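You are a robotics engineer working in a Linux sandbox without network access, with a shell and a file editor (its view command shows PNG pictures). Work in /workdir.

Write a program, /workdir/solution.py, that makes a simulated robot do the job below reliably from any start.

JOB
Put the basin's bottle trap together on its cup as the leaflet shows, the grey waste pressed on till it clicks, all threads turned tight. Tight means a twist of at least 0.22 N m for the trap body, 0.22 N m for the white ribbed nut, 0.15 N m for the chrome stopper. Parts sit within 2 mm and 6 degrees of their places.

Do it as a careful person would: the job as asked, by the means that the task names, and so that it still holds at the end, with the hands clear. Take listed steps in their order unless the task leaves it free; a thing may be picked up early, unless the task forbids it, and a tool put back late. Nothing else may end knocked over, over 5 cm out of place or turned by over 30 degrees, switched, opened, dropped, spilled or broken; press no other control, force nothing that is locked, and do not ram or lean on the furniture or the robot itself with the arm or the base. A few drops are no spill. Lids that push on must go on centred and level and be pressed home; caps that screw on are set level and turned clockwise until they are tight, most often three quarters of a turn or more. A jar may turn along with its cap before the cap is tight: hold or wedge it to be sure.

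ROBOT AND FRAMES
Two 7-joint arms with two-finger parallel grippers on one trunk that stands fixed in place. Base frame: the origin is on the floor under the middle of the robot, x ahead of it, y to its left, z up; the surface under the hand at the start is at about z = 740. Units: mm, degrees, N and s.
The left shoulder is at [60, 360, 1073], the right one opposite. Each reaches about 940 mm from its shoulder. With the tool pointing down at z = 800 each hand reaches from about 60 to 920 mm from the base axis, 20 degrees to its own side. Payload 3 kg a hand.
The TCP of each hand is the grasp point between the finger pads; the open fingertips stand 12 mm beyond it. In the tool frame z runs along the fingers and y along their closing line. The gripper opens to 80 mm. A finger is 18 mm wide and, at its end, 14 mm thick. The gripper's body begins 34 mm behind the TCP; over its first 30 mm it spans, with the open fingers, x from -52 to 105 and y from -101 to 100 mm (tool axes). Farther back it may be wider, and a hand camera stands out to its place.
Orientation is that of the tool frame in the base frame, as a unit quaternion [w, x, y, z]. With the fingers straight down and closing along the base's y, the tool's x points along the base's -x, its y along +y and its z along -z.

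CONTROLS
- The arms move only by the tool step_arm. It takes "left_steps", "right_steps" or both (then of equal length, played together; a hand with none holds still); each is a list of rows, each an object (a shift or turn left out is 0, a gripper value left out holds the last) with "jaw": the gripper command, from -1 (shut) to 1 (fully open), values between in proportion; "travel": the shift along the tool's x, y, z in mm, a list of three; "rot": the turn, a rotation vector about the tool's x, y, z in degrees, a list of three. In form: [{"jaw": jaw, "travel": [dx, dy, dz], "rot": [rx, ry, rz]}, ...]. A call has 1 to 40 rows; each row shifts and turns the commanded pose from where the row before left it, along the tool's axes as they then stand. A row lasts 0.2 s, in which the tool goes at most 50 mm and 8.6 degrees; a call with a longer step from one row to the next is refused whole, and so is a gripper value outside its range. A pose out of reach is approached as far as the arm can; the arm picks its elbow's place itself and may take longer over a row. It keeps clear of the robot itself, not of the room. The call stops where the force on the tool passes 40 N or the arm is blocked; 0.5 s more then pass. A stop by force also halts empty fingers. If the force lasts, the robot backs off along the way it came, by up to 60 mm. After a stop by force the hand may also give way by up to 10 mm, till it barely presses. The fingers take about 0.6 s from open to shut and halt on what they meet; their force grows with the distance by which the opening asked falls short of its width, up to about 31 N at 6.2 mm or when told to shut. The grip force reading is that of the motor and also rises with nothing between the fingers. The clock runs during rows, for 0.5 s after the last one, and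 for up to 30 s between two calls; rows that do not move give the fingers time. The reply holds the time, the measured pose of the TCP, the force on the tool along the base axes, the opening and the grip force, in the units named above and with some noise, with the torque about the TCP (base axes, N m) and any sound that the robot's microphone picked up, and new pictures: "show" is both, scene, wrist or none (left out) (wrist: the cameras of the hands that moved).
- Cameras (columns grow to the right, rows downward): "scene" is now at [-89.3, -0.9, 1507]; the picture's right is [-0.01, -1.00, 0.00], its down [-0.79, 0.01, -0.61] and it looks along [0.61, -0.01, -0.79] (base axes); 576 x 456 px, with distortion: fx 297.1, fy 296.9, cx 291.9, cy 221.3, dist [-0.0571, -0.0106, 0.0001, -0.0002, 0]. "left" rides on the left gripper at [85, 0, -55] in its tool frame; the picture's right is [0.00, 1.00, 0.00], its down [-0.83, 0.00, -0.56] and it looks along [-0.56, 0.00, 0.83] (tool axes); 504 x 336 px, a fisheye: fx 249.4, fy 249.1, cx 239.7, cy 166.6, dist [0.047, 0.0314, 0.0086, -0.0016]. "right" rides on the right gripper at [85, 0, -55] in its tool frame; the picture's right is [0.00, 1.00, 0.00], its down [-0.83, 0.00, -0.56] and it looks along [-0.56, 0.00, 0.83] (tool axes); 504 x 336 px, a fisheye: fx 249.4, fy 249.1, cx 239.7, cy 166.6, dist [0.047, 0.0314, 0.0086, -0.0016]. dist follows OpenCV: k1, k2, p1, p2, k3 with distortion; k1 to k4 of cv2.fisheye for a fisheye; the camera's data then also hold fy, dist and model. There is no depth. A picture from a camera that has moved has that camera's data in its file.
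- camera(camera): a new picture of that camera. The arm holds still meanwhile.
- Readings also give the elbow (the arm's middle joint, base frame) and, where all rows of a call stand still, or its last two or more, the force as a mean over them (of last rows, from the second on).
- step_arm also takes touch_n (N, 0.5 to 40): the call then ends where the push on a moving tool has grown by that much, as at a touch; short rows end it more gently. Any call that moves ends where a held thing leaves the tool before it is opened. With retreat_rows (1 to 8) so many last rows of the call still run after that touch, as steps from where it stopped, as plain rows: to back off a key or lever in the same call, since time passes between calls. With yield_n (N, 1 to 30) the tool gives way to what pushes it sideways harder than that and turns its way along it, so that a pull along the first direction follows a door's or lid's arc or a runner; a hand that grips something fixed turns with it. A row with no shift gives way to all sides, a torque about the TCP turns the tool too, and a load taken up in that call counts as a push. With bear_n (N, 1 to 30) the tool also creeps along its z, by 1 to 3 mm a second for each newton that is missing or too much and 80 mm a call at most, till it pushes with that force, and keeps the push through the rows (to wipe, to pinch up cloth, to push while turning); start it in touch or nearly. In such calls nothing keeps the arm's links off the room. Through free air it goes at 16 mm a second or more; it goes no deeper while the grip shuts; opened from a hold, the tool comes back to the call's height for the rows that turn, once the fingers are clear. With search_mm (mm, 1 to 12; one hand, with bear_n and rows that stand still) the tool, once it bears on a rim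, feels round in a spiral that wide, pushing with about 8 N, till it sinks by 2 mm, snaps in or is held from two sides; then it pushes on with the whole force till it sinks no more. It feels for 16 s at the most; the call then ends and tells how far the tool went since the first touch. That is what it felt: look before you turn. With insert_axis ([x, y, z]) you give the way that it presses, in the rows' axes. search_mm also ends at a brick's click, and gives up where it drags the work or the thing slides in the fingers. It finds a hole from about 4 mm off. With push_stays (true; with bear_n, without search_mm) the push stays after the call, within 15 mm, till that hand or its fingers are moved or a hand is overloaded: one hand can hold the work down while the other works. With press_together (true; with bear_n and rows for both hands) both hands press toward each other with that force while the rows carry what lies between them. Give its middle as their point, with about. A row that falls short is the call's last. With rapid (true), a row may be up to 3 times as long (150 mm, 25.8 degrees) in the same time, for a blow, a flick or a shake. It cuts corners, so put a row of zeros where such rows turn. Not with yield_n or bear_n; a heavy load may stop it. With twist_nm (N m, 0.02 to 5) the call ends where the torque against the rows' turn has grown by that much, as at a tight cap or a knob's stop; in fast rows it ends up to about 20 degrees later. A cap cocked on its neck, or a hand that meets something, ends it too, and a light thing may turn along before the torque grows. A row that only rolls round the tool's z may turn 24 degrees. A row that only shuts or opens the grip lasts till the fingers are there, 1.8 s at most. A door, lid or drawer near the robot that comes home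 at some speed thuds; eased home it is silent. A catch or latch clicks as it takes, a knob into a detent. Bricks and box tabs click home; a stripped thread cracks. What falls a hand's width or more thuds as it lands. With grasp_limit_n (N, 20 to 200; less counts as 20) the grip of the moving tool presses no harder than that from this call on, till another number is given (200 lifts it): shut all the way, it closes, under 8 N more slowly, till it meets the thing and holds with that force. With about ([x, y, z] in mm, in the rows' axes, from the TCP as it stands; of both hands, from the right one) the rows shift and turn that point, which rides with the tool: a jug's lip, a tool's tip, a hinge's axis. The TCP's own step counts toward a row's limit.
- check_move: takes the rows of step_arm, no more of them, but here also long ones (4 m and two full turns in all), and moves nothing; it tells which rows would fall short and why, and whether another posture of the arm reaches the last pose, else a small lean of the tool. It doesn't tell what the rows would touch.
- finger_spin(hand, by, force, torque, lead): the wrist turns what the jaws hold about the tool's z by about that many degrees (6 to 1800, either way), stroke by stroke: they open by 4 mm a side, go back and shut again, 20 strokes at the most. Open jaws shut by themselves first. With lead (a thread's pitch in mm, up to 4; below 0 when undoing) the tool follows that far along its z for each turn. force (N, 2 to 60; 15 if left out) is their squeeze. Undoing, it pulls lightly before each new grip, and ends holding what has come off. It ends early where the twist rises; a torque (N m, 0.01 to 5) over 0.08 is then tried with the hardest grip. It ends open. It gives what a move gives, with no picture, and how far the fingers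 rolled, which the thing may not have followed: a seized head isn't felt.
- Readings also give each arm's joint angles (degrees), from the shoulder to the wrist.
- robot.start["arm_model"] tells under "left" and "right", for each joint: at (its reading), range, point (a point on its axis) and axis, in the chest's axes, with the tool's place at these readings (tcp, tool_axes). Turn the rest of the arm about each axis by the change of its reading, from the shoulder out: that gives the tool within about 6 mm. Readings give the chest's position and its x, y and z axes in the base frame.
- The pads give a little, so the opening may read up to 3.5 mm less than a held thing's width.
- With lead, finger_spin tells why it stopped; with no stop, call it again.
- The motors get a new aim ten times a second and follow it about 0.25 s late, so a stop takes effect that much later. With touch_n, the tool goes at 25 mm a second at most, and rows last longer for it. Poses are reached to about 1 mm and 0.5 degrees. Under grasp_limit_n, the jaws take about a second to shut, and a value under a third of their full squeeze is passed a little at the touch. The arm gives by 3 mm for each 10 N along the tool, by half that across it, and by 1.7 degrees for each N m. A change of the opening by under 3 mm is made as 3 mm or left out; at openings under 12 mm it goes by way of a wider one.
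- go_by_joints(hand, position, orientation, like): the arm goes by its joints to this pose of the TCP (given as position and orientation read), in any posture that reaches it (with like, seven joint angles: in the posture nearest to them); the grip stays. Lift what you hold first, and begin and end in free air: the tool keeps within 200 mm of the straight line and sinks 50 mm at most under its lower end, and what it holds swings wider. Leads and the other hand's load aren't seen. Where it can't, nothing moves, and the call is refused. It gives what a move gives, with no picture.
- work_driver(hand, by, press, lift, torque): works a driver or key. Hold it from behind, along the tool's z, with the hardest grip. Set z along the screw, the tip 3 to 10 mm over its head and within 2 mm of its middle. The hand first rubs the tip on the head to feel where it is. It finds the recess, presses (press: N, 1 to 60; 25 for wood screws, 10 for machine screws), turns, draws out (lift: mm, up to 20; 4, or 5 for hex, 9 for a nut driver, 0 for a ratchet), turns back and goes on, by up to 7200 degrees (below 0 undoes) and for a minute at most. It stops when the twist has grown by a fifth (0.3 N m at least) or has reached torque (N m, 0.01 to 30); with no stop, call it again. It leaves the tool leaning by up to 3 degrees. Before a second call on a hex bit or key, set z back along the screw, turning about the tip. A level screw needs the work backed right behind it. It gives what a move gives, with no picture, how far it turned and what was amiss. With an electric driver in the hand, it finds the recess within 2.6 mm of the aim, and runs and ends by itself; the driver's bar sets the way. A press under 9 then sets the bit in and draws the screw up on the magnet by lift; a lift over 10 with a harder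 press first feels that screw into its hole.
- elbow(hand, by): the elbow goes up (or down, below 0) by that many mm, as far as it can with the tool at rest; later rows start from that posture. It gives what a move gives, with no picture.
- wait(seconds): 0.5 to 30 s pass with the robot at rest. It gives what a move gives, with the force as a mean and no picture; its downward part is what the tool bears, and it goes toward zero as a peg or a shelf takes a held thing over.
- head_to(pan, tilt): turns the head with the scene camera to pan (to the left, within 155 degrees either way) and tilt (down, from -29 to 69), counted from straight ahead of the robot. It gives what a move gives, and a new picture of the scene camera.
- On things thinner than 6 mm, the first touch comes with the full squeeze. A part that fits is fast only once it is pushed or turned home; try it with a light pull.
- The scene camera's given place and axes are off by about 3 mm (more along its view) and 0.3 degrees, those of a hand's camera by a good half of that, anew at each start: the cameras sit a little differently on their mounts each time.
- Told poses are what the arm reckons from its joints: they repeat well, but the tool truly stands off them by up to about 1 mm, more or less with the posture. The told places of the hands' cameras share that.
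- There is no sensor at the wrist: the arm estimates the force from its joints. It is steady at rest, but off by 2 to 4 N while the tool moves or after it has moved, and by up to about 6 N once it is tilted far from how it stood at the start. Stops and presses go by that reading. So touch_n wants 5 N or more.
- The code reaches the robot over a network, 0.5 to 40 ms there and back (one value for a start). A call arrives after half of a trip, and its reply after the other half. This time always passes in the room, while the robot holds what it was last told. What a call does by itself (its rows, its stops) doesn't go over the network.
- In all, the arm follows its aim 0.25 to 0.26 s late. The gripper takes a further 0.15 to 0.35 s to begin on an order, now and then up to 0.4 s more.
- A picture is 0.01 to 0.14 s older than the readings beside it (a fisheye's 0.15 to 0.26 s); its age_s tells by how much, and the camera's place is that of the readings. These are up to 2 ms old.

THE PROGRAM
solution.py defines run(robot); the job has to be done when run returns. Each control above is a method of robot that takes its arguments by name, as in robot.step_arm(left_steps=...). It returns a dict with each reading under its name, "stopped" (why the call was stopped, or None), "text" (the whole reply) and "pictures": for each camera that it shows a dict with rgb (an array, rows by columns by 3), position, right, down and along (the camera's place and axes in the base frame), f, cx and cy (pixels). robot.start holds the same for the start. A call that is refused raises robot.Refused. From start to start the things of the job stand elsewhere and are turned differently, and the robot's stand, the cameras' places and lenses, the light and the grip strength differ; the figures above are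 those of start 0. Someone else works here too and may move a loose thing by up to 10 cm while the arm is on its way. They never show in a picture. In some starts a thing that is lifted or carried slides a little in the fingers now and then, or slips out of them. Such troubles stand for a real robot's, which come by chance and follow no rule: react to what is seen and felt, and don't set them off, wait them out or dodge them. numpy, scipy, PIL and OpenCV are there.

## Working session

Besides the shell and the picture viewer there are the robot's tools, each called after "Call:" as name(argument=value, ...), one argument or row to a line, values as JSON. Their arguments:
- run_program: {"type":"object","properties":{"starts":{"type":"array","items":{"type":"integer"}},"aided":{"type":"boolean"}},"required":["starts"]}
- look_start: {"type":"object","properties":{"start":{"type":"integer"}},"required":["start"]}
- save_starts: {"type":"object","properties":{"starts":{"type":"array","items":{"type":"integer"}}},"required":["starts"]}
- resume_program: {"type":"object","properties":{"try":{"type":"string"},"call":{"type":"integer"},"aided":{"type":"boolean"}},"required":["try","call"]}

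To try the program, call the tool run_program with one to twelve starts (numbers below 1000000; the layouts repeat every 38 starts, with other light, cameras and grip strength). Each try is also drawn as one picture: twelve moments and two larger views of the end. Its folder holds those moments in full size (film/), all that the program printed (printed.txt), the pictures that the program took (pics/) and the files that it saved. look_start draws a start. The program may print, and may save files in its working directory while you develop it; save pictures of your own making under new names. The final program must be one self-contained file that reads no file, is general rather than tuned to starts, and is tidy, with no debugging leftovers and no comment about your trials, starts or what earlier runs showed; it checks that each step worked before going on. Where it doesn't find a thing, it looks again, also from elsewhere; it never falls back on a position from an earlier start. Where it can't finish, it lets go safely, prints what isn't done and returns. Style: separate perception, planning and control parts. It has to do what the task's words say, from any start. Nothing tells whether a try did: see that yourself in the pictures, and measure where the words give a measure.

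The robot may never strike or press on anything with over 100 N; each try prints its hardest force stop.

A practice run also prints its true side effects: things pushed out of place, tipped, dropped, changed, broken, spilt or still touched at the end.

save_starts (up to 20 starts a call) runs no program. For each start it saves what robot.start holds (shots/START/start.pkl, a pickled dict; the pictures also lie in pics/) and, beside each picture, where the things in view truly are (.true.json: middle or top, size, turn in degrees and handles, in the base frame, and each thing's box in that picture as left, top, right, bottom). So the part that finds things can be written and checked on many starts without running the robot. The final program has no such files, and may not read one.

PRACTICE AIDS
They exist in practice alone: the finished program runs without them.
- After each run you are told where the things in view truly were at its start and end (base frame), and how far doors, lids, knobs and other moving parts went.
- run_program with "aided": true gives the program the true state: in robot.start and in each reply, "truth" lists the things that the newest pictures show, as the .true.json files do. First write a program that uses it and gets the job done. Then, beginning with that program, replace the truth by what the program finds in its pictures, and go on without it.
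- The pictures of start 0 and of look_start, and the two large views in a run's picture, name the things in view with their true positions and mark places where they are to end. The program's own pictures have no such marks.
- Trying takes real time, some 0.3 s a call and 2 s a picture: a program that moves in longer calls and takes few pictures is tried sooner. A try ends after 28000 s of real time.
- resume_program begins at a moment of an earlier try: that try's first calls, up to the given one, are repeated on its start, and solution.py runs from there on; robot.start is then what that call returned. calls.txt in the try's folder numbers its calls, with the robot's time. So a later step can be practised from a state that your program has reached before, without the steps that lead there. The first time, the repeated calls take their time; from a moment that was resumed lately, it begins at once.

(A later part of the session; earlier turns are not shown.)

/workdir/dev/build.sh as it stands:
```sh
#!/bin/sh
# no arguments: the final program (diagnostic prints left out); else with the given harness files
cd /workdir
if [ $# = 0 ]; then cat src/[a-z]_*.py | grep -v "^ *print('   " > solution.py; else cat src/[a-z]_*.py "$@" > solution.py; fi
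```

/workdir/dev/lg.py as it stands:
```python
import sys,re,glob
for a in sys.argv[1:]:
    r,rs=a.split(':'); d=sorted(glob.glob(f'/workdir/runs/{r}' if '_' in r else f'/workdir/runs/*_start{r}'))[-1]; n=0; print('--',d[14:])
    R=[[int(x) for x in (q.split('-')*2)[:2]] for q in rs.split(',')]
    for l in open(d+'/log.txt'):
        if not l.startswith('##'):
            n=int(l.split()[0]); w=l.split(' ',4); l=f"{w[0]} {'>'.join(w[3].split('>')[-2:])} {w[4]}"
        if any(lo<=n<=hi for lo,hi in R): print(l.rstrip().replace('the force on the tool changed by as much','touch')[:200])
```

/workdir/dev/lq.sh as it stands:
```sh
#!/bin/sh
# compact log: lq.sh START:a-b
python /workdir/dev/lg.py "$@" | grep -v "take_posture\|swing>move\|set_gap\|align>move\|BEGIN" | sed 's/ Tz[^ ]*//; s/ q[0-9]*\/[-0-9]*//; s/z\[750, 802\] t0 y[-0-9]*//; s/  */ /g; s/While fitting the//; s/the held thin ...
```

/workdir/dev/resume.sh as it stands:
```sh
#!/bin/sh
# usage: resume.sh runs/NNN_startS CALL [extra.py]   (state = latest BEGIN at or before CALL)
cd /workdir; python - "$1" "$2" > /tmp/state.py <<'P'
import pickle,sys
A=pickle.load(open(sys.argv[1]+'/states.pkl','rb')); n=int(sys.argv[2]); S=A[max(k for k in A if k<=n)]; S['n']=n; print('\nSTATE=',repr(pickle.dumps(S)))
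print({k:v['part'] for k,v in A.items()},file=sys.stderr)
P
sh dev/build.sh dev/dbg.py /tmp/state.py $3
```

```bash
cd /workdir && cat src/d_control.py
```

```text
# ======================================================================
# Control
# ======================================================================

DESCENT = 9.0             # the longest row on the way down, so that a stop by force comes in time
CARRYING = 15.0           # the longest row with a part in the fingers


class Refusal(Trouble):
    """A move was not begun."""


def touched(reply):
    """Whether a call ended at the touch that it was told to feel for."""
    return 'as much as was asked' in (reply['stopped'] or '')


def rows_between(start, end, stride):
    """Rows of step_arm that lead straight from one pose to another."""
    change = inverse(start) @ end
    twist = Rotation.from_matrix(change[:3, :3]).as_rotvec()
    count = int(np.ceil(max(norm(change[:3, 3]) / stride, np.degrees(norm(twist)) / 7, 1)))
    return [{'travel': (change[:3, 3] @ cv2.Rodrigues(twist * row / count)[0] / count).tolist(),
             'rot': np.degrees(twist / count).tolist()} for row in range(count)]


class Rig:
    """The robot and its newest readings."""

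    def __init__(self, robot):
        self.robot = robot
        self.readings = dict(robot.start)
        self.sounds = ''
        self.world = World()
        chest = shift(*robot.start['chest position'])
        chest[:3, :3] = np.array(robot.start['chest axes']).T
        self.hands = [Hand(self, side, Kinematics(robot.start['arm_model'][side], chest))
                      for side in ('left', 'right')]

    def call(self, control, **arguments):
        try:
            reply = getattr(self.robot, control)(**arguments)
        except self.robot.Refused as refusal:
            raise Refusal(f'{control} was refused: {refusal}') from refusal
        self.readings.update(reply)
        self.sounds += str(reply.get('heard') or '')
        return reply

    def other(self, hand):
        return self.hands[hand is self.hands[0]]

    def choose(self, what, planner, burdens=(0, 0)):
        """The hand whose Plan is the cheaper with its burden added, and that Plan. The other arm makes way."""
        options = []
        for hand, burden in zip(self.hands, burdens):
            self.world.idle_arm = self.other(hand).parked_bulk
            if plan := planner(hand):
                detour = not can_reach(self.world, hand, plan)
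                options.append((plan.cost + burden + 0.7 * hand.parked + 4 * hand.setbacks + 40 * detour, hand, plan))
        if not options:
            raise Refusal(f'neither hand can {what}')
        _, hand, plan = min(options, key=lambda option: option[0])
        self.other(hand).park()
        self.world.idle_arm = self.other(hand).bulk()
        return hand, plan

    def look_at(self, target, distance, **wishes):
        """A picture of the target from whichever hand gets the better view."""
        hand, plan = self.choose('get a view', lambda hand: plan_look(self.world, hand, target, distance, **wishes))
        hand.travel(plan.tool, plan.joints)
        return hand.look()

    def look_round(self, target, distance, elevations):
        """Two pictures of the target from different sides."""
        first = self.look_at(target, distance, elevations=elevations)
        return [first, self.look_at(target, distance, elevations=elevations, unlike=[first])]

    def look_ahead(self):
        """A picture of the table from the head."""
        return View(self.call('head_to', pan=0, tilt=46)['pictures']['scene'])


class Hand:
    """One arm with its gripper and its camera."""

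    def __init__(self, rig, side, kinematics):
        self.rig, self.side, self.kinematics = rig, side, kinematics
        self.mount = find_mount(rig.robot.start['pictures'][side])
        self.gripped = None       # the Part on which the fingers were last shut
        self.load = None          # the carried Thing, with its pose in the tool frame
        self.commanded = self.pose
        self.parked, self.parked_bulk = False, None
        self.setbacks = 0         # how often it has failed with the present part

    def reading(self, name):
        return np.array(self.rig.readings[f'{self.side}_{name}'], float)

    @property
    def pose(self):
        pose = shift(*self.reading('position'))
        pose[:3, :3] = Rotation.from_quat(np.roll(self.reading('orientation'), -1)).as_matrix()
        return pose

    @property
    def joints(self):
        return self.reading('joint angles')

    @property
    def reserve(self):
        return self.kinematics.reserve(self.joints)

    @property
    def gap(self):
        return float(self.reading('finger_gap'))

    def balls(self):
        """Balls in the tool frame that cover the hand and what it holds."""
        balls = hand_balls(self.gap)
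        if self.load is None:
            return balls
        hull = carry(self.load.pose, self.load.shape.hull)
        return np.vstack([balls, np.c_[hull, np.ones(len(hull))]])

    def bulk(self, roll=0):
        """Balls in the base frame that cover the hand and the forearm; a few big ones do for a parked hand."""
        middles, radii = self.kinematics.arm_balls(self.joints[None])
        balls = np.array([[0, 0, -70, 115.0], [0, 0, -180, 75]]) if self.parked else self.balls()
        middles = np.vstack([middles[0], carry(self.pose @ turn(Z, roll), balls[:, :3])])
        return np.c_[middles, np.r_[radii, balls[:, 3]]]

    def play(self, rows, **options):
        """Runs rows of step_arm, up to the first stop."""
        self.parked = False
        for first in range(0, len(rows), 40):
            reply = self.rig.call('step_arm', **{f'{self.side}_steps': rows[first:first + 40]}, **options)
            start = end = self.commanded
            for row in rows[first:first + 40]:
                end = end @ shift(*row.get('travel', ())) @ turn(row.get('rot', 0 * Z), 1)
            way = (end - start)[:3, 3]
            if touched(reply):
                end = moved(start, way * ((self.pose - start)[:3, 3] @ way) / (way @ way))
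            elif reply['stopped'] or norm((self.pose - end)[:3, 3]) > 10 + norm(self.reading('ft_force')):
                end = self.pose
            self.commanded = end
            if reply['stopped']:
                break
        return reply

    def rows_to(self, target, stride):
        return rows_between(self.commanded, target, stride)

    def rows_through(self, poses, stride):
        legs = itertools.pairwise([self.commanded, *poses])
        return [row for start, end in legs for row in rows_between(start, end, stride)]

    def go(self, rows, **options):
        """Runs rows that should meet nothing."""
        return self.unhindered(self.play(rows, **options))

    def unhindered(self, reply):
        if reply['stopped']:
            raise Trouble(f"the {self.side} hand was stopped: {reply['stopped']}")
        return reply

    def move(self, target, stride=25.0):
        """Goes straight to a pose through free air."""
        way, stride = (target - self.commanded)[:3, 3], min(stride, CARRYING) if self.load else stride
        self.go(self.rows_to(target, min(stride, DESCENT) if way[2] < -0.3 * norm(way) else stride))
        self.check_arrival(target)

    def check_arrival(self, target):
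        off = norm(self.pose[:3, 3] - target[:3, 3])
        if off > 12:
            raise Trouble(f'the {self.side} hand fell {off:.0f} mm short')

    def align(self, target, within=0.2):
        """Comes to a pose so that the foot of the load, or else the TCP, is exactly over its place.

        The joints stick a little, so the hand comes in the same way each time and aims off by what it missed.
        """
        foot = self.load.pose if self.load else np.eye(4)
        sideways = np.cross(Z, target[:3, 3] - self.kinematics.points[0])
        aim = target
        for attempt in range(8):
            self.move(moved(aim, 5 * sideways / norm(sideways) + 10 * Z), 12.0)
            self.go(self.rows_to(aim, 3.0) + [{}])
            miss = ((self.pose - target) @ foot)[:3, 3] * [1, 1, 0]
            if norm(miss) < within + 0.04 * attempt:
                break
            aim = moved(aim, -miss / min(attempt + 1, 2))
        print('   aligned', attempt, miss[:2].round(2), (aim - target)[:2, 3].round(1))

    def feel(self, target, force=8.0, stride=2.0):
        """Goes straight toward a pose until it meets something with that force; tells whether it did."""
        reply = self.play(self.rows_to(target, stride), touch_n=force)
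        if 'left the tool' in (reply['stopped'] or ''):
            self.unhindered(reply)
        return bool(reply['stopped'])

    def press(self, depth, force):
        """Goes down, by at most that depth and what the arm gives, until it pushes with that force."""
        depth += 0.7 * force
        stride = max(depth / 39.9, 1.0)
        return self.feel(moved(self.commanded, -depth * Z), force - 2 * stride, stride)

    def rise(self, height, stride=25.0):
        self.move(moved(self.commanded, height * Z), stride)

    def roll(self, degrees, stride=23.0):
        """Rows that turn the tool about its own axis; clockwise, when it points down."""
        count = int(np.ceil(abs(degrees) / stride))
        return [{'rot': [0, 0, degrees / count]}] * count if count else [{}]

    def travel(self, goal, joints):
        """Goes to a pose anywhere: in a swing if the hand is empty and has a direct way, and otherwise gently."""
        task = self.rig.world, self, goal, joints
        self.rig.world.idle_arm = self.rig.other(self).bulk()
        if not self.load and (route := plan_route(*task)):
            with contextlib.suppress(Refusal):
                return self.swing(goal, *route)
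        way = (self.load and plan_carry(*task)) or plan_detour(*task)
        if way is None:
            raise Refusal(f'there is no free way for the {self.side} hand')
        self.convey(goal, *way)

    def swing(self, goal, start, end, end_joints):
        """Goes to a pose by the joints, with a straight bit before and after."""
        if not np.allclose(start, self.pose):
            self.move(start)
        postures = np.linspace(self.joints, end_joints, 2 + int(abs(end_joints - self.joints)[:6].max() / 70))[1:]
        for pose, posture in zip([*self.kinematics.forward(postures)[0][:-1], end], postures):
            self.take_posture(pose, posture)
        if not np.allclose(end, goal):
            self.move(goal)

    def convey(self, goal, path, postures):
        """Follows a way in rows, a stretch at a time, keeping the arm near the planned postures."""
        for poses, stretch in zip(np.array_split(path, len(path) // 5), np.array_split(postures, len(path) // 5)):
            self.go(self.rows_through(poses, CARRYING))
            if abs(self.joints - stretch[-1]).max() > 20 or norm((self.pose - poses[-1])[:3, 3]) > 5:
                with contextlib.suppress(Refusal):
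                    self.take_posture(poses[-1], stretch[-1])
            self.check_arrival(poses[-1])
        self.move(goal)

    def take_posture(self, pose, joints):
        self.parked = False
        reply = self.rig.call('go_by_joints', hand=self.side, position=pose[:3, 3].tolist(), like=joints.tolist(),
                              orientation=np.roll(Rotation.from_matrix(pose[:3, :3]).as_quat(), 1).tolist())
        self.commanded = self.pose if reply['stopped'] else pose
        self.unhindered(reply)

    def park(self):
        """Goes up and to its own side, out of the other arm's way."""
        if not self.parked:
            rest = plan_rest(self.rig.world, self)
            try:
                self.travel(*rest)
            except Refusal:
                self.feel(plan_escape(self.rig.world, self), 10.0, 5.0)
                self.travel(*rest)
            if self.load is None:
                self.set_gap(80)
            self.parked = True
            self.parked_bulk = self.bulk()

    def set_gap(self, gap, limit=200):
        if abs(gap - self.gap) > 0.7:
            self.play([{'jaw': gap / 40 - 1}], grasp_limit_n=limit)

    def grip(self, part):
        """Shuts the fingers on a part; on a soft one so slowly that it does not jump."""
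        self.gripped = part
        if part.soft:
            self.play([{'jaw': (part.width + more) / 40 - 1} for more in range(16, -1, -4)] + [{}] * 3)
        else:
            self.set_gap(0, limit=20 if part.aside else 200)
        if not self.holding:
            raise Trouble(f'the fingers shut to {self.gap:.0f} mm on the {part.title}')

    def let_go(self):
        self.set_gap(min(max(self.gripped.opening, self.gap + 11), 80))
        self.gripped = self.load = None

    @property
    def holding(self):
        """Whether the fingers feel something of the gripped part's width between them."""
        if self.gripped is None:
            return False
        if self.gripped.soft:
            return self.reading('grip_force') > 1 and self.gap > 22
        return self.reading('grip_force') > 10 and abs(self.gap - self.gripped.width) < 4 and self.gap > 1

    def look(self, rows=()):
        """A picture from this hand's camera, with the arm at rest after the rows."""
        picture = self.go([*rows, {}], show='wrist')['pictures'][self.side]
        return View(picture, self.pose, self.mount, self.gap)
```

```bash
cd /workdir && cat dev/x_only.py; sh dev/lq.sh 055_start54:80-125; sh dev/resume.sh runs/055_start54 96 dev/x_only.py; cat src/b_tracking.py
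```

```text
def _work(F):
    F.finish_part(pickle.loads(STATE)['part'])
Fitter.work=_work
Fitter.withdraw=lambda F:None
-- 055_start54
80 pick>look r [592.2 148.4 820.0] F[-1.9 0.4 -1.7] g4.8/17 |seal [602, 124] z[806, 811] t0 y-102 |cup [671, -6] 
## find_load d[ 0.2 -0.5 -0. ] at[ 0. -24.7 13.5] lean 0.0 fit 0.76
81 travel>convey r [601.1 131.9 820.3] F[0.0 -0.5 -0.4] g4.8/18
82 travel>convey r [612.9 110.0 820.9] F[-1.3 1.4 1.0] g4.8/17
83 travel>convey r [625.3 88.3 819.8] F[-2.8 -0.7 -0.2] g4.8/17
84 travel>convey r [639.2 66.0 839.8] F[-1.4 0.0 0.6] g4.8/17
85 travel>convey r [654.2 43.1 840.3] F[-2.2 -0.3 0.5] g4.8/17
86 convey>move r [654.2 43.0 833.6] F[-0.8 -0.4 0.8] g4.8/17
87 take_aim>look r [654.1 42.9 833.6] F[-0.7 -0.4 0.7] g4.8/17 |seal [679, 38] z[820, 825] t0 y-42 |cup [671, -6] 
## find_load d[-0.1 -0. -0. ] at[ -0. -24.7 13.5] lean 0.0 fit 0.71
## find_top 0.67 at[671.4 -5. ] d[-0.5 0.3]
88 take_aim>move r [647.9 -1.8 833.6] F[0.0 -0.1 -0.4] g4.8/17
90 bring_over>align r [647.7 -1.5 818.1] F[-1.2 0.3 0.3] g4.8/17
92 bring_over>align r [646.5 -2.3 817.8] F[-0.3 0.5 0.0] g4.8/17
94 bring_over>align r [646.8 -1.7 818.3] F[0.5 0.2 -0.9] g4.8/17
96 bring_over>align r [644.0 2.8 827.0] F[0.4 0.4 -1.3] g0.0/0 STOP LEFT
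##  red seal: the right hand was stopped: stopped in row 1 (right hand): LEFTded pose is now the measured one.
98 free_hand>feel r [644.2 2.7 881.8] F[-1.2 -1.4 -1.3] g16.0/0
100 look_at>look r [670.4 -9.2 879.6] F[-1.6 -0.4 0.2] g16.0/0 |seal [669, 0] z[781, 818] t27 y-40 |cup [671, -6] 
102 look_at>look r [676.0 -5.7 879.2] F[-1.0 -0.1 0.3] g16.0/0 |seal [669, 0] z[781, 818] t27 y-40 |cup [671, -6] 
## find_trap 0.63 at[671.3 -5.3] d[-0.1 -0.3] yaw 90
## inspect seal 0.96 [ 5.1 2.3 11.1] 27.1
107 come_over>align r [671.1 -5.3 829.3] F[-1.3 0.1 -0.3] g70.0/0
## aligned 0 [-0.16 -0.04] [0. 0.]
108 take_off>feel r [668.1 0.6 809.8] F[-1.5 -0.1 0.3] g70.0/0
109 take_off>grip r [668.0 0.6 809.9] F[-1.5 0.0 0.3] g53.2/28
110 seat>take_off r [668.1 0.7 828.3] F[-1.1 -0.5 0.1] g40.5/0 STOP LEFT
111 take_off>move r [668.6 0.5 863.3] F[-1.5 0.7 -0.6] g40.5/0
112 travel>convey r [672.3 -19.3 857.2] F[-1.6 0.1 -0.9] g40.5/0
113 travel>convey r [676.7 -43.8 857.1] F[-1.2 -0.8 0.2] g40.5/0
114 travel>convey r [680.4 -67.8 857.8] F[0.2 0.6 0.1] g40.5/0
115 travel>convey r [684.9 -93.2 816.9] F[-1.8 0.7 0.3] g40.5/0
116 travel>convey r [689.0 -118.0 816.5] F[-1.9 -0.2 -0.9] g40.5/0
117 convey>move r [689.1 -118.1 816.5] F[-1.8 -0.1 -0.9] g40.5/0
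118 rise>move r [688.6 -117.4 781.1] F[-1.8 -0.1 0.5] g40.5/0
119 press>feel r [689.2 -118.3 765.1] F[-2.3 -0.6 0.9] g40.5/0 STOP touch
121 take_off>set_down r [699.0 -141.3 814.0] F[-1.8 0.7 -0.8] g68.5/0
##  red seal: the red seal does not go home.
122 free_hand>feel r [709.1 -164.8 862.8] F[-1.1 -0.3 -0.9] g68.5/0


def find_load(view, name, load):
    """The part between the fingers, with its pose in the tool frame; `load` is how it was last known.

    One view tells turns and depth only roughly, so small changes in them are not believed.
    """
    def fitted(slack):
        return inverse(view.tool) @ fit(load.shape, view.tool @ load.pose, [view], slack, axes=view.tool[:3, :3])

    by_wall, spin = bool(PARTS[name].aside), 4 * (name == 'body')
    loose = fitted((4, 0.3, 4, 2 if by_wall else 0.5, 6, spin))
    if axis_angle(loose, load.pose) > 3 or abs(loose - load.pose)[2, 3] > 1.6:
        return Thing(load.shape, loose)
    return Thing(load.shape, fitted((2, 0.3 * by_wall, 0, 0, 0, spin)))


def find_top(views, trap, blockers=(), slack=4):
    """(fitness, pose) of the standing trap, from how its round top shows in the views."""
    crown = trap.shape.crown()
    pose = fit(crown, trap.pose, views, (slack, slack, 0, 0, 0, 0), blockers)
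    return fitness(crown, pose, views, blockers), pose


def has_risen(view, trap, height, load):
    """Whether the trap's top has come up by about that height with the load that was to be lifted off it."""
    blockers = [Thing(load.shape, view.tool @ load.pose)]
    risen = Thing(trap.shape, moved(trap.pose, height * Z))
    return find_top([view], risen, blockers, 2)[0] > max(find_top([view], trap, blockers, 2)[0], CLEAR)


def find_trap(views, shapes, guess, radius):
    """(fitness, pose) of the standing trap in any of these shapes, within the radius and turned any way."""
    offsets = plan_grid(np.eye(4), (radius, radius), 14).reshape(-1, 3)
    offsets, found = offsets[norm(offsets) < radius + 7], []
    for trunk in (shape.crown(shape.height) for shape in shapes):
        poses = [leap(trunk, moved(guess, offset), views, np.array([6, 6, 0, 0, 0, 0])) for offset in offsets]
        pose = fit(trunk, max(poses, key=lambda pose: fitness(trunk, pose, views)), views, (3, 3, 0, 0, 0, 0))
        found.append((fitness(trunk, pose, views), pose))
    score, pose = max(found, key=lambda entry: entry[0])
    poses = [pose @ turn(Z, heading) for heading in steps(120)]
    return score, max(poses, key=lambda pose: fitness(shapes[-1], pose, views))


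@dataclass
class Window:
    """Among blockers, it hides everything but what lies behind the thing."""
    thing: Thing

    def hides(self, points, eye, skin):
        return ~self.thing.hides(points, eye, -skin)


def find_on_trap(views, trap, name):
    """(score, pose in the trap's frame) of a part that has been put on it, anywhere on its way home."""
    part, shape = PARTS[name], SHAPES[name]
    found = [(0.0, shift(z=part.seat))]
    for height in np.arange(part.seat, part.meets + 4, 4):
        pose = fit(shape, trap.pose @ shift(z=height), views, (1, 1, 2.5, 4, 4, 0), [trap])
        if (pose - trap.pose)[2, 3] > part.seat - 2.5:
            found.append((fitness(shape.crown(), pose, views, [trap]), inverse(trap.pose) @ pose))
    score, pose = max(found, key=lambda entry: entry[0])
    bare = fitness(trap.shape.crown(trap.shape.height), trap.pose, views, [Window(Thing(shape, trap.pose @ pose))])
    return score * (score > bare), pose


def find_ring_on_trap(views, board, trap, name):
    """The same for a ring, which may also hang askew on the trap or lie across its top."""
    part, shape = PARTS[name], SHAPES[name]
    core = circle(shape.hull[:, 0].max() - 1.4, shape.height - 1.2, 24)
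    colours = [colour_maps(view, board)[colour_of(name)] ** 0.35 for view in views]     # thin things look paler

    def showing(poses):
        """The share of the ring that shows in its colour, less the share that shows in another."""
        points = carry(poses, core)
        shown = [~trap.hides(points.reshape(-1, 3), view.eye).reshape(len(poses), -1) for view in views]
        right = [sample(colour, view.project(points)) for view, colour in zip(views, colours)]
        return np.mean(shown * (2 * np.array(right) - 1), (0, 2))

    levels = np.array([trap.pose @ shift(z=height) for height in np.arange(part.seat, trap.shape.height + 5, 3)])
    askew = np.array([turn(Z, heading) @ shift(aside + core[0, 0] * (1 - np.cos(np.radians(tilt)))) @ turn(Y, tilt)
                      for tilt in (0, 10, 20, 30, 45, 60, 75, 87) for heading in steps(12 if tilt < 50 else 24)
                      for aside in (-5, 0, 5, 12)])
    askew = np.vstack([trap.pose @ shift(z=trap.shape.height - depth) @ askew for depth in range(-2, 26, 3)])
    levels, askew = levels[showing(levels).argsort()[-2:]], askew[showing(askew).argsort()[-6:]]
    poses = np.array([fit(shape, pose, views, (0.7, 0.7, 2, 0, 0, 0), [trap]) for pose in levels]
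                     + [fit(shape, pose, views, scale * np.array([2, 2, 2, 5, 5, 0]), [trap])
                        for pose in askew for scale in (1, 2)])
    scores = np.sqrt(np.maximum(showing(poses) / 0.4, 0)) * [fitness(shape, pose, views, [trap]) for pose in poses]
    gaps = trap.distance(carry(poses, circle(core[0, 0] - 1, shape.height / 2, 24)))
    borne = (gaps.min(1) < shape.height / 2 + 2.5) & (np.mean(gaps == 0, 1) < 0.1)     # neither afloat nor sunk in
    scores *= np.where(tilt_of(poses) < 0.5, 1, 0.85 * borne)
    return scores.max(), inverse(trap.pose) @ poses[scores.argmax()]


def find_between_fingers(view, name, height):
    """(score, pose) of an upright part that sits about that high on the trap, seen between the open fingers."""
    shape, below = SHAPES[name].crown(SHAPES[name].height), built(name, False)
    whole = below.topped(shape, height)
    top = whole.crown(whole.height - height + 60)
    trap = Thing(below, fit(top, shift(*view.tool[:2, 3], BOARD_Z), [view], (3, 3, 0, 0, 0, 0)))
    pose = fit(shape, trap.pose @ shift(z=height), [view], (1, 0.5, 1.5, 0, 0, 0), [trap])
    return (fitness(top, trap.pose, [view]) + fitness(shape, pose, [view], [trap])) / 2, pose


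def find_ring_slant(view, load, trap):
    """How a ring that is held by its wall has been tipped by the trap: the lean of its axis, along the tool's axes."""
    pose = fit(load.shape, view.tool @ load.pose, [view], (0.5, 0.5, 2, 5, 5, 0), [trap], view.tool[:3, :3])
    pose = inverse(view.tool) @ pose
    print('   slant', (pose - load.pose)[:3, 3].round(1), np.degrees(pose - load.pose)[:2, 2].round(1))
    return np.degrees(pose - load.pose)[:3, 2]{22: 'cup', 48: 'seal', 64: 'seal', 98: 'seal', 122: 'seal', 178: 'seal', 223: 'seal', 266: 'seal', 306: 'seal', 346: 'seal', 385: 'seal', 429: 'seal', 467: 'seal'}
```

```bash
cd /workdir && sh dev/resume.sh runs/055_start54 98 dev/x_only.py; grep -n "has_risen\|find_top" dev/dbg.py; cat dev/dbg.py | head -120
```

```text
61:_wrap('find_top',lambda r,v,t,*_:f"{r[0]:.2f} at{r[1][:2,3].round(1)} d{(r[1]-t.pose)[:2,3].round(1)}")


# ---- development harness ----
import pickle, sys, time, traceback
np.set_printoptions(suppress=True,linewidth=200)
SHORT={'trap cup':'cup','red seal':'seal','trap body':'body','chrome pipe':'pipe','blue washer':'washer','white ribbed nut':'nut','grey waste':'waste','black gasket':'gasket','chrome strainer':'strainer','chrome stopper':'stopper','trap parts board':'board','trap leaflet':'leaflet'}
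DBG=dict(n=0,log=[],views=[],truth={},states={},part=None,fitter=None)
def _chain():
    f=sys._getframe(2); out=[]
    while f and f.f_code.co_name!='run':
        if f.f_code.co_name not in('play','go','work','fit_part','_fit_part','_look','_call','finish_part'): out.append(f.f_code.co_name)
        f=f.f_back
    return '>'.join(out[::-1])
_call0=Rig.call
def _call(self,control,**kw):
    DBG['n']+=1
    try: r=_call0(self,control,**kw)
    except Refusal as e: note('REFUSED',str(e)[:200]); raise
    side=kw.get('hand') or ('left' if 'left_steps' in kw else 'right')
    for t in r.get('truth') or []: DBG['truth'][SHORT.get(t['name'],t['name'])]=t
    tr=''
    if r.get('pictures'):
        for n in dict.fromkeys((DBG['part'],'cup')):
            t=DBG['truth'].get(n)
            if t: tr+=f" |{n} {[int(v) for v in t['centre'][:2]]} z{[int(v) for v in t['foot_top_z']]} t{t['tilt']:.0f} y{t['yaw']:.0f}"
    R=self.readings
    DBG['log'].append(f"{DBG['n']} {R['time']:.0f}s {DBG['part']} {_chain()} {side[0]} {R[side+'_position']} F{R[side+'_ft_force']} Tz{R[side+'_ft_torque'][2]} g{R[side+'_finger_gap']}/{R[side+'_grip_force']:.0f} q{R[side+'_joint angles'][3]:.0f}/{R[side+'_joint angles'][6]:.0f}"
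        .replace(', ',' ')+(f" STOP {r['stopped'].split(': ',1)[-1][:40]}" if r.get('stopped') else '')+(f" HEARD {r['heard']}" if r.get('heard') else '')+tr)
    return r
Rig.call=_call
_look0=Hand.look
def _look(self,*a,**k):
    v=_look0(self,*a,**k); pic=dict(self.rig.readings['pictures'][self.side]); pic['rgb']=cv2.imencode('.png',pic['rgb'])[1]
    W=self.rig.world
    DBG['views'].append(dict(n=DBG['n'],part=DBG['part'],tag=_chain(),pic=pic,side=self.side,tool=self.pose,mount=self.mount,gap=self.gap,truth=dict(DBG['truth']),
        things={n:t.pose.copy() for n,t in W.things.items()},load=self.load and self.load.pose.copy(),board=W.board,leaflet=W.leaflet,wall=W.wall))
    return v
Hand.look=_look
_print0=print
def print(*a,**k):
    DBG['log'].append('## '+' '.join(map(str,a)))
    if not str(a[0]).startswith('   '): _print0(DBG['n'],*a,**k)
def note(*a): DBG['log'].append('## '+' '.join(map(str,a)))
def _snap(rig):
    W=rig.world
    return dict(n=DBG['n'],part=DBG['part'],board=W.board,leaflet=W.leaflet,wall=W.wall,rails=[r.pose for r in W.rails],things={n:t.pose.copy() for n,t in W.things.items()},
        trap_height=W.things['cup'].shape.height if 'cup' in W.things else 0,idle=W.idle_arm,
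        hands=[dict(pose=h.pose,joints=h.joints,gap=h.gap,load=h.load and h.load.pose,parked=h.parked,pinch=h.gripped is not None and h.gripped is not PARTS.get(DBG['part'])) for h in rig.hands],
        start={k:v for k,v in DBG['start'].items() if k in('arm_model','chest position','chest axes')})
DBG['troubles']=[]
def _trouble(self,*a):
    Exception.__init__(self,*a)
    if DBG['fitter']: DBG['troubles'].append({**_snap(DBG['fitter'].rig),'text':a[0],'chain':_chain()})
Trouble.__init__=_trouble
def _wrap(name,show):
    f=globals()[name]
    def g(*a,**k):
        r=f(*a,**k); note(name,show(r,*a)); return r
    globals()[name]=g
_wrap('find_load',lambda r,v,n,l,*_:f"d{(r.pose-l.pose)[:3,3].round(1)} at{r.pose[:3,3].round(1)} lean {lean_of(r.pose):.1f} fit {fitness(r.shape,v.tool@r.pose,[v]):.2f}")
_wrap('find_top',lambda r,v,t,*_:f"{r[0]:.2f} at{r[1][:2,3].round(1)} d{(r[1]-t.pose)[:2,3].round(1)}")
_wrap('find_trap',lambda r,v,sh,g,*_:f"{r[0]:.2f} at{r[1][:2,3].round(1)} d{(r[1]-g)[:2,3].round(1)} yaw {heading_of(r[1][:3,0]):.0f}")
_wrap('plan_detour',lambda r,*_: r and f"n{len(r[0])} top {r[0][:,2,3].max():.0f}")
_wrap('study_part',lambda r,*_: r[1] and f"{r[0]:.2f} at{r[1].middle.round(1)} tilt {tilt_of(r[1].pose):.0f}")
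_fit_part0=Fitter.fit_part
def _fit_part(self,name,*a,**k):
    DBG['part']=name; DBG['fitter']=self; W=self.world
    DBG['states'][DBG['n']]=dict(part=name,board=W.board,leaflet=W.leaflet,wall=W.wall,rails=[r.pose for r in W.rails],things={n:t.pose.copy() for n,t in W.things.items()},
        done=list(self.done),hands=[(h.mount,h.parked,h.parked_bulk) for h in self.rig.hands],
        start={k:v for k,v in DBG['start'].items() if k in('arm_model','chest position','chest axes')})
    note('BEGIN',name,'cpu %.0f'%time.process_time())
    return _fit_part0(self,name,*a,**k)
Fitter.fit_part=_fit_part
_run0=run
def run(robot):
    DBG['start']=dict(robot.start)
    try:
        if 'STATE' in globals(): _resume(robot)
        _run0(robot)
    except Exception: _print0(traceback.format_exc()[-900:])
    finally:
        open('log.txt','w').write('\n'.join(DBG['log'])+'\n'); pickle.dump(DBG['views'],open('views.pkl','wb')); pickle.dump(DBG['states'],open('states.pkl','wb')); pickle.dump(DBG['troubles'],open('troubles.pkl','wb'))
        _print0('calls',DBG['n'],'pictures',len(DBG['views']),'cpu %.0f'%time.process_time())
def _resume(robot):
    S=pickle.loads(STATE); DBG['n']=S['n']; DBG['start'].update(S['start']); robot.start.update(S['start'])
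    robot.start['pictures']={'left':None,'right':None}; globals()['find_mount']=lambda p:None
    init=Fitter.__init__
    def _init(self,rig):
        init(self,rig); W=self.world
        W.board,W.leaflet,W.wall=S['board'],S['leaflet'],S['wall']; W.rails=[Thing(RAILS,p) for p in S['rails']]
        W.things={n:Thing(SHAPES[n],p) for n,p in S['things'].items()}; self.done=S['done']
        if S['part']!='cup': self.trap.shape=built(S['part'],False)
        for h,(m,p,b) in zip(rig.hands,S['hands']): h.mount,h.parked,h.parked_bulk=m,p,b
    Fitter.__init__=_init; Lookout.read_room=lambda self:None
    skip=list(S['done']); S['done'].clear(); fp=Fitter.fit_part
    Fitter.fit_part=lambda self,name,*a,**k: None if name in skip else fp(self,name,*a,**k){22: 'cup', 48: 'seal', 64: 'seal', 98: 'seal', 122: 'seal', 178: 'seal', 223: 'seal', 266: 'seal', 306: 'seal', 346: 'seal', 385: 'seal', 429: 'seal', 467: 'seal'}
```

Call:
resume_program(
  try="055_start54",
  call=98,
)

```text
start 54: the program ran to its end; ended at 443 s after 144 calls; force stops 0; side effects: none; picture: runs/065_start54/film.png
truly, at the start (base frame, mm): trap cup middle [667.0, 2.0, 776.0], turned 153.0 degrees; red seal middle [593.0, 211.0, 760.0], turned -80.0 degrees; chrome pipe middle [872.0, 10.0, 786.0], turned 47.0 degrees; blue washer middle [573.0, 80.0, 754.0], turned -71.0 degrees; black gasket middle [802.0, -168.0, 761.0], turned -80.0 degrees; chrome strainer middle [616.0, 436.0, 746.0], turned 12.0 degrees; trap body middle [830.0, 163.0, 772.0], turned 10.0 degrees; white ribbed nut middle [698.0, 305.0, 761.0], turned -178.0 degrees; grey waste middle [550.0, -46.0, 770.0], turned -76.0 degrees; chrome stopper middle [856.0, -250.0, 752.0], turned 32.0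 degrees; trap parts board middle [688.0, 76.0, 749.0], turned -80.0 degrees
truly, at the end (base frame, mm): trap cup middle [679.0, -2.0, 776.0], turned 154.0 degrees; red seal middle [680.0, -2.0, 788.0], turned -86.0 degrees; blue washer middle [573.0, 80.0, 754.0], turned -71.0 degrees; black gasket middle [802.0, -168.0, 761.0], turned -80.0 degrees; chrome strainer middle [616.0, 436.0, 746.0], turned 12.0 degrees; trap body middle [830.0, 163.0, 772.0], turned 10.0 degrees; white ribbed nut middle [698.0, 305.0, 761.0], turned -178.0 degrees; grey waste middle [550.0, -46.0, 770.0], turned -76.0 degrees; chrome stopper middle [856.0, -250.0, 752.0], turned 32.0 degrees; trap parts board middle [688.0, 76.0, 749.0], turned -80.0 degrees; trap leaflet middle [1073.0, 101.0, 873.0], turned -83.0 degrees
123 While fitting the red seal: the red seal does not go home.
136 While fitting the red seal: the red seal no longer lies as it did.
242 The trap is put together.
calls 242 pictures 26 cpu 16
```

```bash
cd /workdir && sh dev/lq.sh 065_start54:99-245 | grep -v "convey\|look_at>look\|aligned" | head -70
```

```text
-- 065_start54
## find_trap 0.64 at[671.4 -5. ] d[ 0. -0.1] yaw 99
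## inspect seal 0.85 [ 5.3 1.4 11.3] 27.2
106 come_over>align r [671.0 -5.2 829.0] F[-2.4 -0.1 -0.3] g16.0/0
107 take_off>move r [677.0 -18.1 829.4] F[-1.8 -0.5 0.2] g16.0/0
108 take_off>feel r [677.3 -18.4 817.1] F[-1.9 -0.1 0.7] g16.0/0
110 seat>take_off r [677.3 -19.0 842.1] F[-0.8 -0.3 -1.3] g5.8/15
111 take_off>move r [677.3 -19.0 842.0] F[-0.8 -0.3 -1.3] g5.8/16
112 take_off>look r [677.3 -19.0 842.0] F[-0.8 -0.4 -1.3] g5.8/15
## find_top 0.29 at[672.4 -5.1] d[ 0.9 -0.1]
## find_top 0.58 at[671.1 -5.2] d[-0.3 -0.1]
113 take_off>move r [677.3 -18.4 872.8] F[-0.6 -0.8 -0.4] g5.8/15
120 rise>move r [704.9 -168.9 780.3] F[-1.1 -0.5 0.5] g5.8/16
121 press>feel r [704.9 -169.5 762.5] F[-1.3 0.0 1.8] g5.2/16 STOP touch
123 take_off>set_down r [704.7 -168.6 817.4] F[-0.5 -1.1 0.5] g16.2/0
##  red seal: the red seal does not go home.
## study_part 0.79 at[ 693.5 -149.4 752.5] tilt 0
136 pick>look l [675.5 -133.5 818.8] F[-0.8 0.1 0.4] g16.2/0
##  red seal: the red seal no longer lies as it did.
## study_part 0.80 at[ 708.9 -131.7 752.5] tilt 0
148 pick>look r [688.1 -144.7 818.5] F[-1.1 -0.8 -0.9] g15.5/0
149 pick>move r [688.4 -144.5 799.5] F[-0.8 -1.8 0.0] g15.5/0
150 pick>feel r [688.0 -144.6 764.4] F[-0.8 -0.6 -0.2] g15.5/0
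152 pick>look r [687.4 -144.5 819.5] F[-1.0 -0.6 -1.4] g5.0/17
## find_load d[-0.1 0.1 0. ] at[ -0. -24.1 13.8] lean 0.0 fit 0.76
159 take_aim>look r [660.6 45.0 834.4] F[-0.4 -0.5 1.6] g5.0/17
## find_load d[ 0.1 -0. 0. ] at[ 0.1 -24.1 13.8] lean 0.0 fit 0.72
## find_top 0.46 at[671.1 -5.2] d[-0.3 -0.2]
160 take_aim>move r [648.1 1.5 833.6] F[-2.4 0.2 1.2] g5.0/16
162 bring_over>align r [647.7 1.5 818.3] F[-1.1 -0.2 1.0] g5.0/17
164 bring_over>align r [648.2 1.2 818.4] F[-2.4 0.1 0.1] g5.0/17
166 bring_over>align r [648.1 2.0 818.1] F[-2.1 -0.2 -0.7] g5.0/17
168 bring_over>align r [648.0 1.2 818.5] F[-1.9 0.9 0.3] g5.0/17
169 press>feel r [647.9 2.3 814.7] F[-1.9 -0.1 0.3] g5.0/17 STOP touch
## landed seal 0.4 [-0.1 0.9]
170 lower>look r [647.9 2.4 814.7] F[-1.7 -0.1 0.1] g5.0/17
## slant [-0. 0.1 -0.5] [0. 0.3]
172 rise>move r [647.9 1.4 868.8] F[-2.6 -1.0 -2.0] g16.0/0
## find_trap 0.64 at[671.5 -4.2] d[0.4 1. ] yaw -93
## inspect seal 1.22 [-0.2 0.1 14.6] 0.0
181 come_over>align r [672.1 -4.3 821.2] F[-1.9 -0.1 0.3] g37.0/0
183 come_over>align r [670.7 -4.0 820.8] F[-1.7 -0.5 1.2] g37.0/0
185 come_over>align r [671.6 -3.7 820.6] F[-1.9 0.0 0.7] g37.0/0
186 press>feel r [673.9 -3.3 817.2] F[-0.9 -0.3 3.3] g37.0/1 STOP touch
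## press seal 37 14.2
187 press_down>move r [671.6 -3.7 829.4] F[-1.2 0.8 -0.1] g37.0/0
## find_trap 0.67 at[672.5 -4.5] d[ 1. -0.2] yaw 9
## inspect seal 1.13 [ 0.9 0.6 13.5] 0.0
195 come_over>align r [672.3 -4.3 819.6] F[-2.0 -0.5 0.2] g37.0/0
196 press>feel r [674.0 -3.8 817.2] F[-0.7 -1.3 2.4] g37.0/0 STOP touch
## press seal 37 14.2
197 press_down>move r [671.6 -4.5 827.6] F[-1.6 -1.1 -0.1] g37.0/0
## find_trap 0.70 at[674.2 -3.9] d[1.7 0.5] yaw -114
## inspect seal 1.21 [-0.7 0.3 13.6] 0.0
205 come_over>align r [673.8 -3.8 819.6] F[-0.1 1.1 1.0] g37.0/0
206 press>feel r [675.2 -3.1 817.0] F[-0.1 0.2 2.7] g37.0/0 STOP touch
## press seal 37 14.0
207 press_down>move r [673.4 -3.7 828.1] F[0.2 1.3 -0.9] g37.0/0
## find_trap 0.70 at[675.2 -3.1] d[1. 0.8] yaw 153
## inspect seal 1.13 [-0.1 -0.6 13.5] 0.0
215 come_over>align r [675.2 -2.7 819.5] F[-1.1 -0.4 0.6] g37.0/0
216 press>feel r [676.6 -2.6 817.0] F[0.3 -0.3 2.7] g37.0/0 STOP touch
## press seal 37 14.0
217 press_down>move r [675.6 -2.8 828.4] F[-0.6 0.6 -0.4] g37.0/0
## find_trap 0.68 at[676. -2.9] d[0.8 0.2] yaw 138
## inspect seal 1.08 [ 0. -0.6 13.5] 0.0
225 come_over>align r [676.1 -3.3 819.5] F[-0.1 -0.2 0.9] g37.0/0
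226 press>feel r [677.7 -2.3 814.5] F[0.4 -0.4 1.8] g37.0/0 STOP touch
## press seal 37 11.5
227 press_down>move r [676.1 -2.9 828.0] F[-0.4 0.1 -0.3] g37.0/0
```

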